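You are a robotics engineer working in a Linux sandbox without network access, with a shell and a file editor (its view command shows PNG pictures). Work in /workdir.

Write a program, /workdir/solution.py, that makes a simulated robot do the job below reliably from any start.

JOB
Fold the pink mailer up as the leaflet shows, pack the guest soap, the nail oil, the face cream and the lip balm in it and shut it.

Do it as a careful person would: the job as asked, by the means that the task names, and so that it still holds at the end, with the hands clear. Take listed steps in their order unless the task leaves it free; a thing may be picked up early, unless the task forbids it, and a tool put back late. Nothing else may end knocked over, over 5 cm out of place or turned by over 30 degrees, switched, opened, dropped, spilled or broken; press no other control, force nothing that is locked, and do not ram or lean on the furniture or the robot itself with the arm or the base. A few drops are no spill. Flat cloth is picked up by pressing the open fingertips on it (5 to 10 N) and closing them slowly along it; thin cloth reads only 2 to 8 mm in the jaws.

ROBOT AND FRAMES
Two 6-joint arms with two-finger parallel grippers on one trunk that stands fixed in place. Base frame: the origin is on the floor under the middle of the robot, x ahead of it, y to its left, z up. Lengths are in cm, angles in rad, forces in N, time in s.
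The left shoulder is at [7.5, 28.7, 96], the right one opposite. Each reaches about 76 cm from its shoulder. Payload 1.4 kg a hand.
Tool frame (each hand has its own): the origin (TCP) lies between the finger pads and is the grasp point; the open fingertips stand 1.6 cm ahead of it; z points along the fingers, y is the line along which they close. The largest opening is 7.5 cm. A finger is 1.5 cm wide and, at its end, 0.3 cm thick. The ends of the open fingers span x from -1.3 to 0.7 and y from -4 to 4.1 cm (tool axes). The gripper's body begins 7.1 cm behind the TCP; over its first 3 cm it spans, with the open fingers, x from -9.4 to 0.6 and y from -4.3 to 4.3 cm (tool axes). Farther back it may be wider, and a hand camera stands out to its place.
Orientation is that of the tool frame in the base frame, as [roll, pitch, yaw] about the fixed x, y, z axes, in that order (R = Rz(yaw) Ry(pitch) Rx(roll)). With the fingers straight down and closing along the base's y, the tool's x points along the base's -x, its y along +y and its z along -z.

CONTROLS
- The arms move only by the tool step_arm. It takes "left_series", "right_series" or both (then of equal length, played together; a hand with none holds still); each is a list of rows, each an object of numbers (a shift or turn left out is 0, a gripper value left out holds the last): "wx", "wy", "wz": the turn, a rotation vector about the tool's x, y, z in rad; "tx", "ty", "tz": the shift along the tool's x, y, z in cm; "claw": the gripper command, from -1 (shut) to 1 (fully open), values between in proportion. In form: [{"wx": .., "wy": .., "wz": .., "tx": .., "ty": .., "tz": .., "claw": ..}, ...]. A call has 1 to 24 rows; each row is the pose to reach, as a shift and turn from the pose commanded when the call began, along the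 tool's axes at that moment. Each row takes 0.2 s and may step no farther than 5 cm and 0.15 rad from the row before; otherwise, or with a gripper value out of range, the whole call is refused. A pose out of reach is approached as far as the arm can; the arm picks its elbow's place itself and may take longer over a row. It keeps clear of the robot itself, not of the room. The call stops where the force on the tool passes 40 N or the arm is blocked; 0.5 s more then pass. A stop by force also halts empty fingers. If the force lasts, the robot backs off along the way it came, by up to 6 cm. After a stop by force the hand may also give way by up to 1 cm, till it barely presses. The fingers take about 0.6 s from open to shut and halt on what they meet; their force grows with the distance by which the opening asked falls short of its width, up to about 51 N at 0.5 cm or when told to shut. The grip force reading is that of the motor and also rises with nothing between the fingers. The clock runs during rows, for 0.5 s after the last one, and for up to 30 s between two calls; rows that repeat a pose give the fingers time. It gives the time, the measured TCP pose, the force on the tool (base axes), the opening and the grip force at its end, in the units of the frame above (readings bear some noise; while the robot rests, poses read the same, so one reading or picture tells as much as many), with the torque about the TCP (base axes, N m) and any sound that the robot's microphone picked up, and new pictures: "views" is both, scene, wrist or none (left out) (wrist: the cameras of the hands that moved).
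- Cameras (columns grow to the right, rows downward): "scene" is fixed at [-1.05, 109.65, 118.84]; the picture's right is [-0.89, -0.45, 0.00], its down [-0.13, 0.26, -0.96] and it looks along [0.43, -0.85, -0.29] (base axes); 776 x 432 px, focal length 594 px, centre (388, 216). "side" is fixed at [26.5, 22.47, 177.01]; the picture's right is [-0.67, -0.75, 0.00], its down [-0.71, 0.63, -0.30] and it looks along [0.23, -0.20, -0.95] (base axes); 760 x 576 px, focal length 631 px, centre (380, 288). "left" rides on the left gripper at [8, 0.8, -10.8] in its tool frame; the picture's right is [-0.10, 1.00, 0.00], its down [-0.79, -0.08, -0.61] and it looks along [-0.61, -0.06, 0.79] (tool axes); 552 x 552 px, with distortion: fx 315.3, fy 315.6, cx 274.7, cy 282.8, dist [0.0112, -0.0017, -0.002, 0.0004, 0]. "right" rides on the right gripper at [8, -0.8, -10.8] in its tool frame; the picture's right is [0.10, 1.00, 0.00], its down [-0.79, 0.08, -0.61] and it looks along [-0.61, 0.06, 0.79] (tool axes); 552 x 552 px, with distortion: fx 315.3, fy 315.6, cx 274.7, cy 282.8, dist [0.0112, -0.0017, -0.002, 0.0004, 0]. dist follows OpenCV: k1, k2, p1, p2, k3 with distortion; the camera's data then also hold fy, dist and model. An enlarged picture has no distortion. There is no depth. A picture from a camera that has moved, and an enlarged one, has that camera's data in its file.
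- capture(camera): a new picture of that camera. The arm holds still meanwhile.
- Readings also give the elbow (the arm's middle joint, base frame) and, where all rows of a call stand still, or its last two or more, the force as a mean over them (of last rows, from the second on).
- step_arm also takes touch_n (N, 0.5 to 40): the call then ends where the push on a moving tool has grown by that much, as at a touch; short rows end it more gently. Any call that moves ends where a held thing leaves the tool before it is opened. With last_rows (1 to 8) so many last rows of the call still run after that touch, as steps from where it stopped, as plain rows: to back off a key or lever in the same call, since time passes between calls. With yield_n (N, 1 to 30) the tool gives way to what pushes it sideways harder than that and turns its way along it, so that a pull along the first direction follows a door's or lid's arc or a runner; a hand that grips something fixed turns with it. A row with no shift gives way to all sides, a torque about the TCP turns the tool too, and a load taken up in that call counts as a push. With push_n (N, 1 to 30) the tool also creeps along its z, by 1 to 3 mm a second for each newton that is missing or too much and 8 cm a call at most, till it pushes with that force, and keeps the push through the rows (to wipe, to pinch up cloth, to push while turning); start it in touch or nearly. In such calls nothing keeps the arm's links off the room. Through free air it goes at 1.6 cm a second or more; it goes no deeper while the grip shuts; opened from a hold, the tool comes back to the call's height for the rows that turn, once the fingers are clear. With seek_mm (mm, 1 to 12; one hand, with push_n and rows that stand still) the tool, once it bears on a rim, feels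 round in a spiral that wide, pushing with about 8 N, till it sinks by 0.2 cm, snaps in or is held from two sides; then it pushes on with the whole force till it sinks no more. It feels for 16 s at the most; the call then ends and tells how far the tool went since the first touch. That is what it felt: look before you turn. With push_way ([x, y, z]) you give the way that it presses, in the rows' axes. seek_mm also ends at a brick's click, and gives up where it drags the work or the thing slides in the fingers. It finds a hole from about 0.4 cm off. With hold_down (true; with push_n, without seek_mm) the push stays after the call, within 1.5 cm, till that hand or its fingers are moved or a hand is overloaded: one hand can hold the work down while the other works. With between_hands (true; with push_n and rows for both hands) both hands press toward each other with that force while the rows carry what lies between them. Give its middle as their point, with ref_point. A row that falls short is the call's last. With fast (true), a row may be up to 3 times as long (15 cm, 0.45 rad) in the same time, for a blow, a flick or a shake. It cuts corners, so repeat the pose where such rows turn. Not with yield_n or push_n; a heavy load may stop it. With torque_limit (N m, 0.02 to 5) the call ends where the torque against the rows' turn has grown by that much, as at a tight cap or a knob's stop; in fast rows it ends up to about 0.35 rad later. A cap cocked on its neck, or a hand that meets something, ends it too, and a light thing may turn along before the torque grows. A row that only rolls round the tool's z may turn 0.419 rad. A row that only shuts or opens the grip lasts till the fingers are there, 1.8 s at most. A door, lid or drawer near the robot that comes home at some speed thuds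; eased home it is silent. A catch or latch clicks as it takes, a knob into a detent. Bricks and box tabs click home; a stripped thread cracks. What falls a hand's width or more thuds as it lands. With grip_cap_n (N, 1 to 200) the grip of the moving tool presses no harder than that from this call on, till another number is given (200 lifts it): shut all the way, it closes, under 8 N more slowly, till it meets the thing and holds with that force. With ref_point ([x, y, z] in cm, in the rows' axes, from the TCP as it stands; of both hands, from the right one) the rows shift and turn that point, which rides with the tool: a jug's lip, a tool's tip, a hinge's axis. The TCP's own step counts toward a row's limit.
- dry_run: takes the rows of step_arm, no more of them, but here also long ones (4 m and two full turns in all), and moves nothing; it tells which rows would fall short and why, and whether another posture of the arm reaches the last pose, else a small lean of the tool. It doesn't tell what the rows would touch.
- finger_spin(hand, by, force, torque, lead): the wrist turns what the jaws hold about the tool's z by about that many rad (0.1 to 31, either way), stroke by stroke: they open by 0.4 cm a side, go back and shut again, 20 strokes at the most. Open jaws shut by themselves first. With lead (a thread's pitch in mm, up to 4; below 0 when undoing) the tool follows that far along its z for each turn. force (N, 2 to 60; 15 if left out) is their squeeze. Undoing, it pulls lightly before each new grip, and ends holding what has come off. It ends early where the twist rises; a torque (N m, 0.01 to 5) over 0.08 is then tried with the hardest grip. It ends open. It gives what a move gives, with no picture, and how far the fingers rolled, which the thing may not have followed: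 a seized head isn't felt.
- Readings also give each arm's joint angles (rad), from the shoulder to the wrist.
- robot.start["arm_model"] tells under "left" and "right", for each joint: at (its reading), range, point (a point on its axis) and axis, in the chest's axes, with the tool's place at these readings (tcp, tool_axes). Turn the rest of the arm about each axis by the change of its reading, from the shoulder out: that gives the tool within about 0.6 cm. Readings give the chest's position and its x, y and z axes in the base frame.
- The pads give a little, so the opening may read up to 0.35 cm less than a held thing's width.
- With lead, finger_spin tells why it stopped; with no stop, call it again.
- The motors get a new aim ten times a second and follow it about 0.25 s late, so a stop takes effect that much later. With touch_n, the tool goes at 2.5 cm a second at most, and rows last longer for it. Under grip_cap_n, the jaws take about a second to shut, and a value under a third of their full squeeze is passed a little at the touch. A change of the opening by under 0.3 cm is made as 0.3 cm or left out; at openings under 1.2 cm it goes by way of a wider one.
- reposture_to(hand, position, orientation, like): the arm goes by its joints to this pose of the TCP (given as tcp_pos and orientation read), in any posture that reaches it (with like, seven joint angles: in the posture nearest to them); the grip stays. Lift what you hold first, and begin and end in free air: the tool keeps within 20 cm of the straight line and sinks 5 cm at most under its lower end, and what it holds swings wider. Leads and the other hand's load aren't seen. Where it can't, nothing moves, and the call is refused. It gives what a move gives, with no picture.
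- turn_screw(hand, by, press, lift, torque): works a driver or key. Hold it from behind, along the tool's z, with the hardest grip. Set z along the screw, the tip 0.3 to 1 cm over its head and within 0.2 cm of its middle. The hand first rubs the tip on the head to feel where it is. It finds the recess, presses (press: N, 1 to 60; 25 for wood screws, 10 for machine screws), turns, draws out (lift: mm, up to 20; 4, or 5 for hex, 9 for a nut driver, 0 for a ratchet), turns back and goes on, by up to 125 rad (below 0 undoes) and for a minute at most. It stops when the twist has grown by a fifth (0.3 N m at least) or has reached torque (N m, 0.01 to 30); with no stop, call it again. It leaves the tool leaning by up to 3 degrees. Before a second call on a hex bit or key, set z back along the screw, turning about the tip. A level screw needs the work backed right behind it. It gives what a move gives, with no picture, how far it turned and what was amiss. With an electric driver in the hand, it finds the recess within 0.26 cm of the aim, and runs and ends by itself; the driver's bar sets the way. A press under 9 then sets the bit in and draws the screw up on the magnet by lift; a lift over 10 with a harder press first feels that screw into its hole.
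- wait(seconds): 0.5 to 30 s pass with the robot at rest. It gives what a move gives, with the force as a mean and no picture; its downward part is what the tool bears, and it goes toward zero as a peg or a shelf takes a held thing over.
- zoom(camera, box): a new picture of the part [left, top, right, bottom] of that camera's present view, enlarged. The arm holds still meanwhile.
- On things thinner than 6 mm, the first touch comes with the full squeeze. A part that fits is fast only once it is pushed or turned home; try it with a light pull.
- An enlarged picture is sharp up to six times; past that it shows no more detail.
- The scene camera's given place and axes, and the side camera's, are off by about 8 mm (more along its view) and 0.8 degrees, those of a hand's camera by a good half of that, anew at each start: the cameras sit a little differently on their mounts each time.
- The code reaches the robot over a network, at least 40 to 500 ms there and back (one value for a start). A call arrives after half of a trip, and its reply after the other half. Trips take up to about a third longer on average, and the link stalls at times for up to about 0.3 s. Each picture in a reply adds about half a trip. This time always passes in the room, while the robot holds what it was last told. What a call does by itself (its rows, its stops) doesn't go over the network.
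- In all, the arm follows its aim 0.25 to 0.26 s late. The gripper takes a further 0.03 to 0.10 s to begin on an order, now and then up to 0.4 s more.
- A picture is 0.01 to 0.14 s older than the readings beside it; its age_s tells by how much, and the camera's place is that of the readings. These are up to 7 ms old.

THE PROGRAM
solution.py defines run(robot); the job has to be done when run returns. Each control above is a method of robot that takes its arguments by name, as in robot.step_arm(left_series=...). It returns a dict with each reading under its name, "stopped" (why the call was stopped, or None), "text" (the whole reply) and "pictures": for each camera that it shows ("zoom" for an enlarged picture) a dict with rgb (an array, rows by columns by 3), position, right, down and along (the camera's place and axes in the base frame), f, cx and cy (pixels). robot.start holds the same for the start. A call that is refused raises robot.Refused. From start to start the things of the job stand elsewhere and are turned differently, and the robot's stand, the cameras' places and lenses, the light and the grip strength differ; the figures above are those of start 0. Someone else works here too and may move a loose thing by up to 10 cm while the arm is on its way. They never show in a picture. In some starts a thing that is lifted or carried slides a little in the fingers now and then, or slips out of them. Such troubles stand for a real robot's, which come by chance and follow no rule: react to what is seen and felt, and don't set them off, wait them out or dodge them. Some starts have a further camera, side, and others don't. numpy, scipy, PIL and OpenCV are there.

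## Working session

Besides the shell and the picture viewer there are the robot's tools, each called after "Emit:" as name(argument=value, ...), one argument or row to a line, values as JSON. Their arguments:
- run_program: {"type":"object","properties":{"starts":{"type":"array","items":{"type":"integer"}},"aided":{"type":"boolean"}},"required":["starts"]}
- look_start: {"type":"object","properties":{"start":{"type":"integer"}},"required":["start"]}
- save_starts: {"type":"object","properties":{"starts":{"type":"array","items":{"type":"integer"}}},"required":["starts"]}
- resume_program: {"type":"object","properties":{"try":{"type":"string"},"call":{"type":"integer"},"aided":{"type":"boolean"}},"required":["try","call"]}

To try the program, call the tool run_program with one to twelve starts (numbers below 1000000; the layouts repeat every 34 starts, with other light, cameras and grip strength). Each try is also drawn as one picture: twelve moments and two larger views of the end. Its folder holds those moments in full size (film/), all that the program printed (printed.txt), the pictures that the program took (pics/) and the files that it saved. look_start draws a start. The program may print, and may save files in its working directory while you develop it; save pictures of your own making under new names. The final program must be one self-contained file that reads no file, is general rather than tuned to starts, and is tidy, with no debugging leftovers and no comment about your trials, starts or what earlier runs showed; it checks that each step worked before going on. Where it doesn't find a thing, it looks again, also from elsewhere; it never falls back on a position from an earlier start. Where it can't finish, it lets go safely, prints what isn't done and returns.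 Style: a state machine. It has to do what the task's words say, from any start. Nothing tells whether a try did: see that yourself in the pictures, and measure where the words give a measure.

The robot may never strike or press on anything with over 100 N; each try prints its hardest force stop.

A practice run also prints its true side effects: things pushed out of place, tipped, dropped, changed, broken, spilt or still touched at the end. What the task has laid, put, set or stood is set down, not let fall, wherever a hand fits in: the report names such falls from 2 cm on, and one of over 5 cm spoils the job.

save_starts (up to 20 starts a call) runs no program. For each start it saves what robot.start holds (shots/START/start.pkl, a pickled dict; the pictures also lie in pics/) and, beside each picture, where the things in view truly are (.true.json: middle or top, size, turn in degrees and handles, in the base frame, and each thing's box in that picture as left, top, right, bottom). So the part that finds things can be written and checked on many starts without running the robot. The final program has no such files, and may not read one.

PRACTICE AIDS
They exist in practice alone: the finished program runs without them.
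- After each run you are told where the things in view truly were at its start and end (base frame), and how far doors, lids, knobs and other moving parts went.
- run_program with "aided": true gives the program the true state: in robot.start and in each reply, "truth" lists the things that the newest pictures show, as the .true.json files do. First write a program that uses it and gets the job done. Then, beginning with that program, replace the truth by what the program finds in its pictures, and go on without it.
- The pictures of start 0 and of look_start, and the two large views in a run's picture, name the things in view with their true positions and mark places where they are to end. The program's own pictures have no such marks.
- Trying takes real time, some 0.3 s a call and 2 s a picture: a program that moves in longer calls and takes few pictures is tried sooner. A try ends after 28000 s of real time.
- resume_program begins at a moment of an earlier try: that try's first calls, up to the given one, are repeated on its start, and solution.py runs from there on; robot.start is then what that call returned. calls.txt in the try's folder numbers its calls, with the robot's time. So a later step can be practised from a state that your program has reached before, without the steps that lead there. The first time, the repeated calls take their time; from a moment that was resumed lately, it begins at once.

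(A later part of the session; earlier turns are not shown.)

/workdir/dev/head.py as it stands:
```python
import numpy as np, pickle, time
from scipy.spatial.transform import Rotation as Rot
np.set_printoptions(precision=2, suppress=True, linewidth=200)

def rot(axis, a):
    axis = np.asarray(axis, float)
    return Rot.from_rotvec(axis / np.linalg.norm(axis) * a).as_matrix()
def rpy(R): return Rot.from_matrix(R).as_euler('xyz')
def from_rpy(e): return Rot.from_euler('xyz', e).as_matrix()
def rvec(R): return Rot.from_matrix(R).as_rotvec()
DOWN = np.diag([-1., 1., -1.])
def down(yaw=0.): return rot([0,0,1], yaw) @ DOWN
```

```bash
cd /workdir; cat dev/pnp.py dev/cam.py dev/armfit.py dev/sheet.py; cat dev/e7.py; ls runs pics
```

```text
exec(open('/workdir/dev/head.py').read()); exec(open('/workdir/dev/kin.py').read()); exec(open('/workdir/dev/box.py').read())
from scipy.ndimage import map_coordinates
def flat_edges(sp=0.4):
    ppc=50; img=np.zeros((2400,2400),np.uint8)
    tp=lambda p:((np.array(p)+[14,24])*ppc)
    for k,(a,b,c,poly) in PANELS.items(): cv2.fillPoly(img,[np.round(tp(poly)*16).astype(np.int32)],1,shift=4)
    for s in SLOTS: cv2.fillPoly(img,[np.round(tp(s)*16).astype(np.int32)],0,shift=4)
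    pts=[];nr=[];ids=[]
    ins=lambda p: img[int(round(tp(p)[1])),int(round(tp(p)[0]))]
    for k,poly in [(k,v[3]) for k,v in PANELS.items()]+[('slot%d'%i,s) for i,s in enumerate(SLOTS)]:
        poly=np.array(poly)
        for i in range(len(poly)):
            a,b=poly[i],poly[(i+1)%len(poly)]; L=np.linalg.norm(b-a); n=max(1,int(L/sp)); t=(b-a)/L; m=np.array([t[1],-t[0]])
            for j in range(n):
                p=a+(b-a)*(j+.5)/n
                for sg in (1,-1):
                    if ins(p-sg*m*0.1) and not ins(p+sg*m*0.1) and not ins(p+sg*m*0.38):
                        if k.startswith('inner') and abs(p[1])>21.3 and 1.7<abs(p[0])<4.2: continue
                        pts.append(p); nr.append(sg*m); ids.append((k,i))
    return np.array(pts),np.array(nr),ids
FP,FN,FID=flat_edges()
def proj(c,pos,Rc,P):
    Q=(P-pos)@Rc; x,y=Q[:,0]/Q[:,2],Q[:,1]/Q[:,2]
    if 'dist' in c:
        k1,k2,p1,p2,k3=c['dist']; r2=x*x+y*y; g=1+k1*r2+k2*r2**2
        x,y=x*g+2*p1*x*y+p2*(r2+2*x*x), y*g+p1*(r2+2*y*y)+2*p2*x*y
    return np.stack([c['f']*x+c['cx']-.5,c.get('fy',c['f'])*y+c['cy']-.5],-1),Q[:,2]
def chroma(rgb):
    f=cv2.GaussianBlur(rgb.astype(np.float32),(0,0),1.0)+2
    return np.log(f[...,0]/f[...,1]),np.log(f[...,2]/f[...,1]),f.mean(2)
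def white(pics):
    A=[];B=[]
    for p in pics:
        a,b,l=chroma(p['rgb']); m=(l>90)&(l<235); A.append(a[m]);B.append(b[m])
    H,_,_=np.histogram2d(np.concatenate(A),np.concatenate(B),bins=120,range=[[-.6,.6]]*2); H=cv2.GaussianBlur(H,(0,0),1.5)
    g=np.arange(120)*.01-.595
    W=H*(np.abs(g[:,None])<.13)*(np.abs(g[None])<.2); i,j=np.unravel_index(W.argmax(),W.shape)
    W=H*(g[:,None]>g[i]+.13)*(np.abs(g[None]-g[j]-.08)<.12); k,l=np.unravel_index(W.argmax(),W.shape)
    return np.array([g[i],g[j]]),np.array([g[k],g[l]])
def maps(pic,w,pk):
    a,b,l=chroma(pic['rgb']); a=a-w[0]; b=b-w[1]; d=pk-w
    pink=(a>d[0]*.5)&(b>-.1)&(b<a*.75)&(l>45)
    f=pic['rgb'].astype(np.float32); lin=cv2.GaussianBlur(f[...,0]*np.exp(-w[0])-f[...,1],(0,0),.7)
    dark=cv2.morphologyEx(((l<80)&~pink).astype(np.uint8),cv2.MORPH_OPEN,np.ones((9,9),np.uint8)); dark=cv2.dilate(dark,np.ones((7,7),np.uint8))
    grey=(np.abs(a)<.09)&(np.abs(b)<.1)
    return pink.astype(np.float32),lin,dark.astype(np.float32),grey.astype(np.float32)
def samp(m,X): return map_coordinates(m,[X[...,1],X[...,0]],order=1,mode='nearest')
def pnp(pic,M,C,yaw,ztop=0.2):
    pink,lin,dark,grey=M; Rz=rot(EZ,yaw)
    P=np.c_[FP,np.full(len(FP),ztop)]@Rz.T+[C[0],C[1],TABLE]; N=np.c_[FN,np.zeros(len(FN))]@Rz.T
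    pos=np.array(pic['position']); Rc=Rot.from_matrix(np.array([pic['right'],pic['down'],pic['along']]).T).as_matrix()
    T=np.cross(N,EZ); slot=np.array([k.startswith('slot') for k,_ in FID])
    for L in (50,40,30,20,14,8,5,3,3,3):
        x,z=proj(pic,pos,Rc,P); t=proj(pic,pos,Rc,P+.05*T)[0]-x; n=np.c_[t[:,1],-t[:,0]]; n/=np.linalg.norm(n,axis=1)[:,None]
        n*=np.sign(((proj(pic,pos,Rc,P+.05*N)[0]-x)*n).sum(1))[:,None]
        ok=(z>3)&(x>4).all(1)&(x<547).all(1)&(samp(dark,x)<.01)
        if L>4:
            ok&=~slot; k=4; s=np.arange(-L-k,L+k+1.); X=x[:,None]+s[None,:,None]*n[:,None]
            v=samp(pink,X); g=1-v-samp(dark,X)*3-3*((X<0)|(X>551)).any(2)
            sc=sum(v[:,k-j:len(s)-k-j]+g[:,k+j:len(s)-k+j] for j in range(1,k+1))/(2*k)
            s=s[k:-k]; j=(sc-.15*np.abs(s)/L).argmax(1); ok&=sc[np.arange(len(j)),j]>.8; dd=s[j]
        else:
            s=np.arange(-L-2,L+2.01,.25); X=x[:,None]+s[None,:,None]*n[:,None]; v=samp(lin,X)
            g=v[:,:-8]-v[:,8:]; s=s[4:-4]; j=g.argmax(1); i=np.arange(len(j))
            w=np.maximum(g-.6*g[i,j][:,None],0); dd=(w*s).sum(1)/(w.sum(1)+1e-9); ok&=(g[i,j]>8)&(np.abs(dd)<L)
        tgt=(x*n).sum(1)+dd
        for it in range(3):
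            def f(e): return (proj(pic,pos+e[:3],Rot.from_rotvec(e[3:]).as_matrix()@Rc,P[ok])[0]*n[ok]).sum(1)
            r=tgt[ok]-f(np.zeros(6)); J=np.array([(f(e*1e-4)-f(e*0))/1e-4 for e in np.eye(6)]).T
            sg=max(L/3,.5) if L>4 else .5; w=1/(1+(r/sg)**2)/sg**2
            H=J.T@(J*w[:,None]); e=np.linalg.solve(H+np.diag([1,1,1,100,100,100])*(3 if L>10 else .01),J.T@(w*r))
            pos=pos+e[:3]; Rc=Rot.from_rotvec(e[3:]).as_matrix()@Rc
    res=np.full(len(P),np.nan); res[ok]=r/np.linalg.norm(proj(pic,pos,Rc,P+.05*N)[0]-x,axis=1)[ok]*.05
    return pos,Rc,H,np.median(np.abs(r)),ok.sum(),res
def truth_pose(truth):
    T={t['name']:t for t in truth}; m=T['pink mailer']; A=[];B=[]
    for n,p in (('front wall',(-5.68,0)),('back wall',(5.68,0)),('right outer wall',(0,-9.33)),('left outer wall',(0,9.33)),('right wall top',(0,-15.15)),('left wall top',(0,15.15)),('right inner wall',(0,-15.85)),('left inner wall',(0,15.85))):
        if 'pink mailer '+n in T: A.append(complex(*p)); B.append(complex(*T['pink mailer '+n]['pivot'][:2]))
    A=np.array(A+[0]);B=np.array(B+[complex(*m['centre'][:2])]); yaw=np.angle(((B-B.mean())*np.conj(A-A.mean())).sum()); c=B.mean()-A.mean()*np.exp(1j*yaw)
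    return np.array([c.real,c.imag]),yaw
if __name__=='__main__':
    out={}; RES=[]
    for st in (15,12,4):
        o=pickle.load(open(f'/workdir/runs/011_start{st}/e8.pkl','rb')); C,yaw=truth_pose(o['start']['truth'])
        for h in SIDE:
            S=[s for s in o['shots'] if s['h']==h]; w,pk=white([s['pic'] for s in S[:4]]); E=[]
            for s in S:
                pos,Rc,H,med,n,res=pnp(s['pic'],maps(s['pic'],w,pk),C,yaw); p=s['pic']
                R0=np.array([p['right'],p['down'],p['along']]).T
                E.append([*(pos-p['position']),*np.degrees(rvec(Rc@R0.T)),med,n])
                out.setdefault((st,h),[]).append(dict(pos=pos,Rc=Rc,H=H,med=med,n=n,pos0=np.array(p['position']),R0=R0,r=s['r'],cmd=s['cmd'],prev=s['prev']))
                if med<.4: RES.append(res)
            E=np.array(E); print(st,h,w,pk-w,'mean',E.mean(0),'sd',E.std(0),'maxmed',E[:,6].max().round(2))
    pickle.dump(out,open('/workdir/dev/pnp.pkl','wb'))
    R=np.nanmedian(np.array(RES),0); D={}
    for r,k in zip(R,FID): D.setdefault(k,[]).append(r)
    print(' '.join(f'{k[0]}{k[1]}:{np.nanmean(v):.2f}' for k,v in D.items()))
import numpy as np, cv2
def cam_R(c): return np.array([c['right'], c['down'], c['along']], float)
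def project(c, P):
    P = np.asarray(P, float); sh = P.shape[:-1]
    Q = (P.reshape(-1,3) - np.array(c['position'])) @ cam_R(c).T
    x, y = Q[:,0]/Q[:,2], Q[:,1]/Q[:,2]
    if 'dist' in c:
        k1,k2,p1,p2,k3 = c['dist']; r2 = x*x+y*y; g = 1+k1*r2+k2*r2**2+k3*r2**3
        x, y = x*g+2*p1*x*y+p2*(r2+2*x*x), y*g+p1*(r2+2*y*y)+2*p2*x*y
    return np.stack([c['f']*x+c['cx'], c.get('fy',c['f'])*y+c['cy']], -1).reshape(*sh,2)
def rectify(c, origin, yaw, ur, vr, z, ppc):
    u = np.arange(ur[0], ur[1], 1/ppc); v = np.arange(vr[0], vr[1], 1/ppc)
    U, V = np.meshgrid(u, v, indexing='ij')
    P = np.stack([origin[0]+np.cos(yaw)*U-np.sin(yaw)*V, origin[1]+np.sin(yaw)*U+np.cos(yaw)*V, z+0*U], -1)
    px = project(c, P).astype(np.float32)
    return cv2.remap(c['rgb'], px[...,0]-0.5, px[...,1]-0.5, cv2.INTER_CUBIC)
def true_things(s):
    import json, glob
    return {t['name']: t for f in glob.glob(f'/workdir/shots/{s}/pics/*.true.json') for t in json.load(open(f))['things']}
exec(open('/workdir/dev/head.py').read()); exec(open('/workdir/dev/kin.py').read())
from scipy.optimize import least_squares
D=pickle.load(open('/workdir/dev/pnp.pkl','rb'))
def frames(h,q):
    p,R,(sh,el,w4,w,R4)=fk(h,q,True); s=SIDE[h]; ay=rot(EZ,-s*q[0])@EY
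    return p,R,[np.array([6,30*s,96.]),sh,el,w4,w,w],[-s*EZ,ay,ay,ay,s*R4@EX,-s*R[:,2]]
def grav(h,q):
    p,R,O,A=frames(h,q)
    ms=[(1,(O[1]+O[2])/2,1.24),(2,(O[2]+O[3])/2,.85),(3,(O[3]+O[4])/2,.46),(4,O[4],.35),(5,O[4]+R[:,2]*6,.7)]
    return np.array([sum(np.cross((c-O[j])/100,[0,0,-9.81*m])@A[j] for k,c,m in ms if k>=j) for j in range(6)])
if __name__=='__main__':
  for key,S in D.items():
    h=key[1]; S=[s for s in S if s['med']<.3]
    for s in S:
        s['p'],s['R']=np.array(s['r'][h+'_tcp_pos']),from_rpy(s['r'][h+'_orientation']); s['q']=ik(h,s['p'],s['R']); s['g']=grav(h,s['q'])
        s['cp']=s['R'].T@(s['pos0']-s['p']); s['cR']=s['R'].T@s['R0']; s['dir']=np.sign(ik(h,*s['cmd'])-s['prev'])
    def res(x,use):
        x=x*use; out=[]
        for s in S:
            q=s['q']+x[:6]+x[12:18]*s['g']+x[18:24]*np.tanh(s['g']/.1)+x[24:30]*s['dir']+x[36:42]*(s['q']-S[0]['q'])
            p,R=fk(h,q); Rb=Rot.from_rotvec(x[33:36]).as_matrix(); b=np.array([35,10,74.]); p=Rb@(p-b)+b+x[30:33]; R=Rb@R
            pos=p+R@(s['cp']+x[6:9]); Rc=R@Rot.from_rotvec(x[9:12]).as_matrix()@s['cR']
            e=rvec(s['Rc']@Rc.T); out.append([*(s['pos']-pos+np.cross(e,p-pos)),*(e*20)])
        return np.array(out)
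    pri=np.r_[[.05]*6,[.5]*3,[.02]*3,[.02]*6,[.02]*6,[.02]*6,[.5]*3,[.02]*3,[.03]*6]
    print(key)
    for name,idx in (('off+mount',[(0,12)]),('+grav',[(0,18)]),('+grav+sgn',[(0,24)]),('+grav+dir',[(0,18),(24,30)]),('+grav+sgn+dir',[(0,30)]),('+base',[(0,36)]),('+gain',[(0,42)])):
        use=np.zeros(42)
        for a,b in idx: use[a:b]=1
        x=least_squares(lambda x:np.r_[res(x,use).ravel()/.05,x/pri],np.zeros(42),x_scale=pri,max_nfev=4).x; r=res(x,use)
        print('  ',name,'rms mm',(r.std(0)*10).round(1))
        if name=='+grav+sgn+dir': print('      off',np.degrees(x[:6]),'mount',x[6:9],np.degrees(x[9:12]),'\n      grav',np.degrees(x[12:18]),'sgn',np.degrees(x[18:24]),'dir',np.degrees(x[24:30]))
    E=np.array([s['q']-ik(h,*s['cmd']) for s in S]); Dr=np.array([s['dir'] for s in S]); G=np.array([s['g'] for s in S])
    F=[np.linalg.lstsq(np.c_[np.ones(len(S)),Dr[:,j],G[:,j]-G[:,j].mean()],E[:,j],rcond=None) for j in range(6)]
    print('      track const',np.degrees([f[0][0] for f in F]),'dir',np.degrees([f[0][1] for f in F]),'g',np.degrees([f[0][2] for f in F]),'sd',np.degrees(E.std(0)))
import sys, glob
from PIL import Image, ImageDraw
run=sorted(glob.glob('/workdir/runs/*'))[-1] if sys.argv[1]=='last' else glob.glob(f'/workdir/runs/{sys.argv[1]}*')[0]
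pat=sys.argv[2]; cols=int(sys.argv[3]); w=int(sys.argv[4])
fs=sorted(glob.glob(f'{run}/pics/*{pat}.png'))
if len(sys.argv)>5: fs=eval('fs['+sys.argv[5]+']')
ims=[Image.open(f).convert('RGB') for f in fs]
h=max(int(i.size[1]*w/i.size[0]) for i in ims)
W=Image.new('RGB',(w*cols,h*((len(ims)+cols-1)//cols)))
for k,(f,i) in enumerate(zip(fs,ims)):
    i=i.resize((w,int(i.size[1]*w/i.size[0])),Image.LANCZOS); ImageDraw.Draw(i).text((3,3),f.split('/')[-1][:-4],fill='yellow'); W.paste(i,((k%cols)*w,(k//cols)*h))
W.save('/workdir/pics/sheet.png'); print(run,len(ims))
def run(robot):
    d = Dev(robot)
    C = np.array([35.4, 8.7, 74.])
    R0 = down(0); tip = [0,0,1.6]
    Rl = rot(EX, -1.0) @ R0
    d.cmd['left'] = (at(Rl, C+[0,20,4.5], tip), Rl); d.claw['left'] = -1
    def mv(v, z, t, claw=None, step=0.6, look=False):
        Rl = rot(EX, t) @ R0
        d.go('left', at(Rl, C+[0,v,z], tip), Rl, claw, step=step)
        if look:
            r = d.look('scene', C+[0,14,5], 40); d.angles(r)
    for w in (0, 0, 0, 5, 30, 90):
        print('hold', w)
        mv(9,4.5,-1.0,step=2)
        for k in range(0, w, 30): robot.wait(seconds=min(w,30))
        mv(9,4.5,-1.0,look=True)
        mv(20,4.5,-1.0,step=2,look=True)
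pics:
grip.png
grip2.png
leaf.png
rect.png
sheet.png
sides_a.png
sides_b.png

runs:
002_start0
004_start0
005_start0
006_start15
007_start15
008_start15
009_start15
010_start15
011_start12
011_start15
011_start4
```

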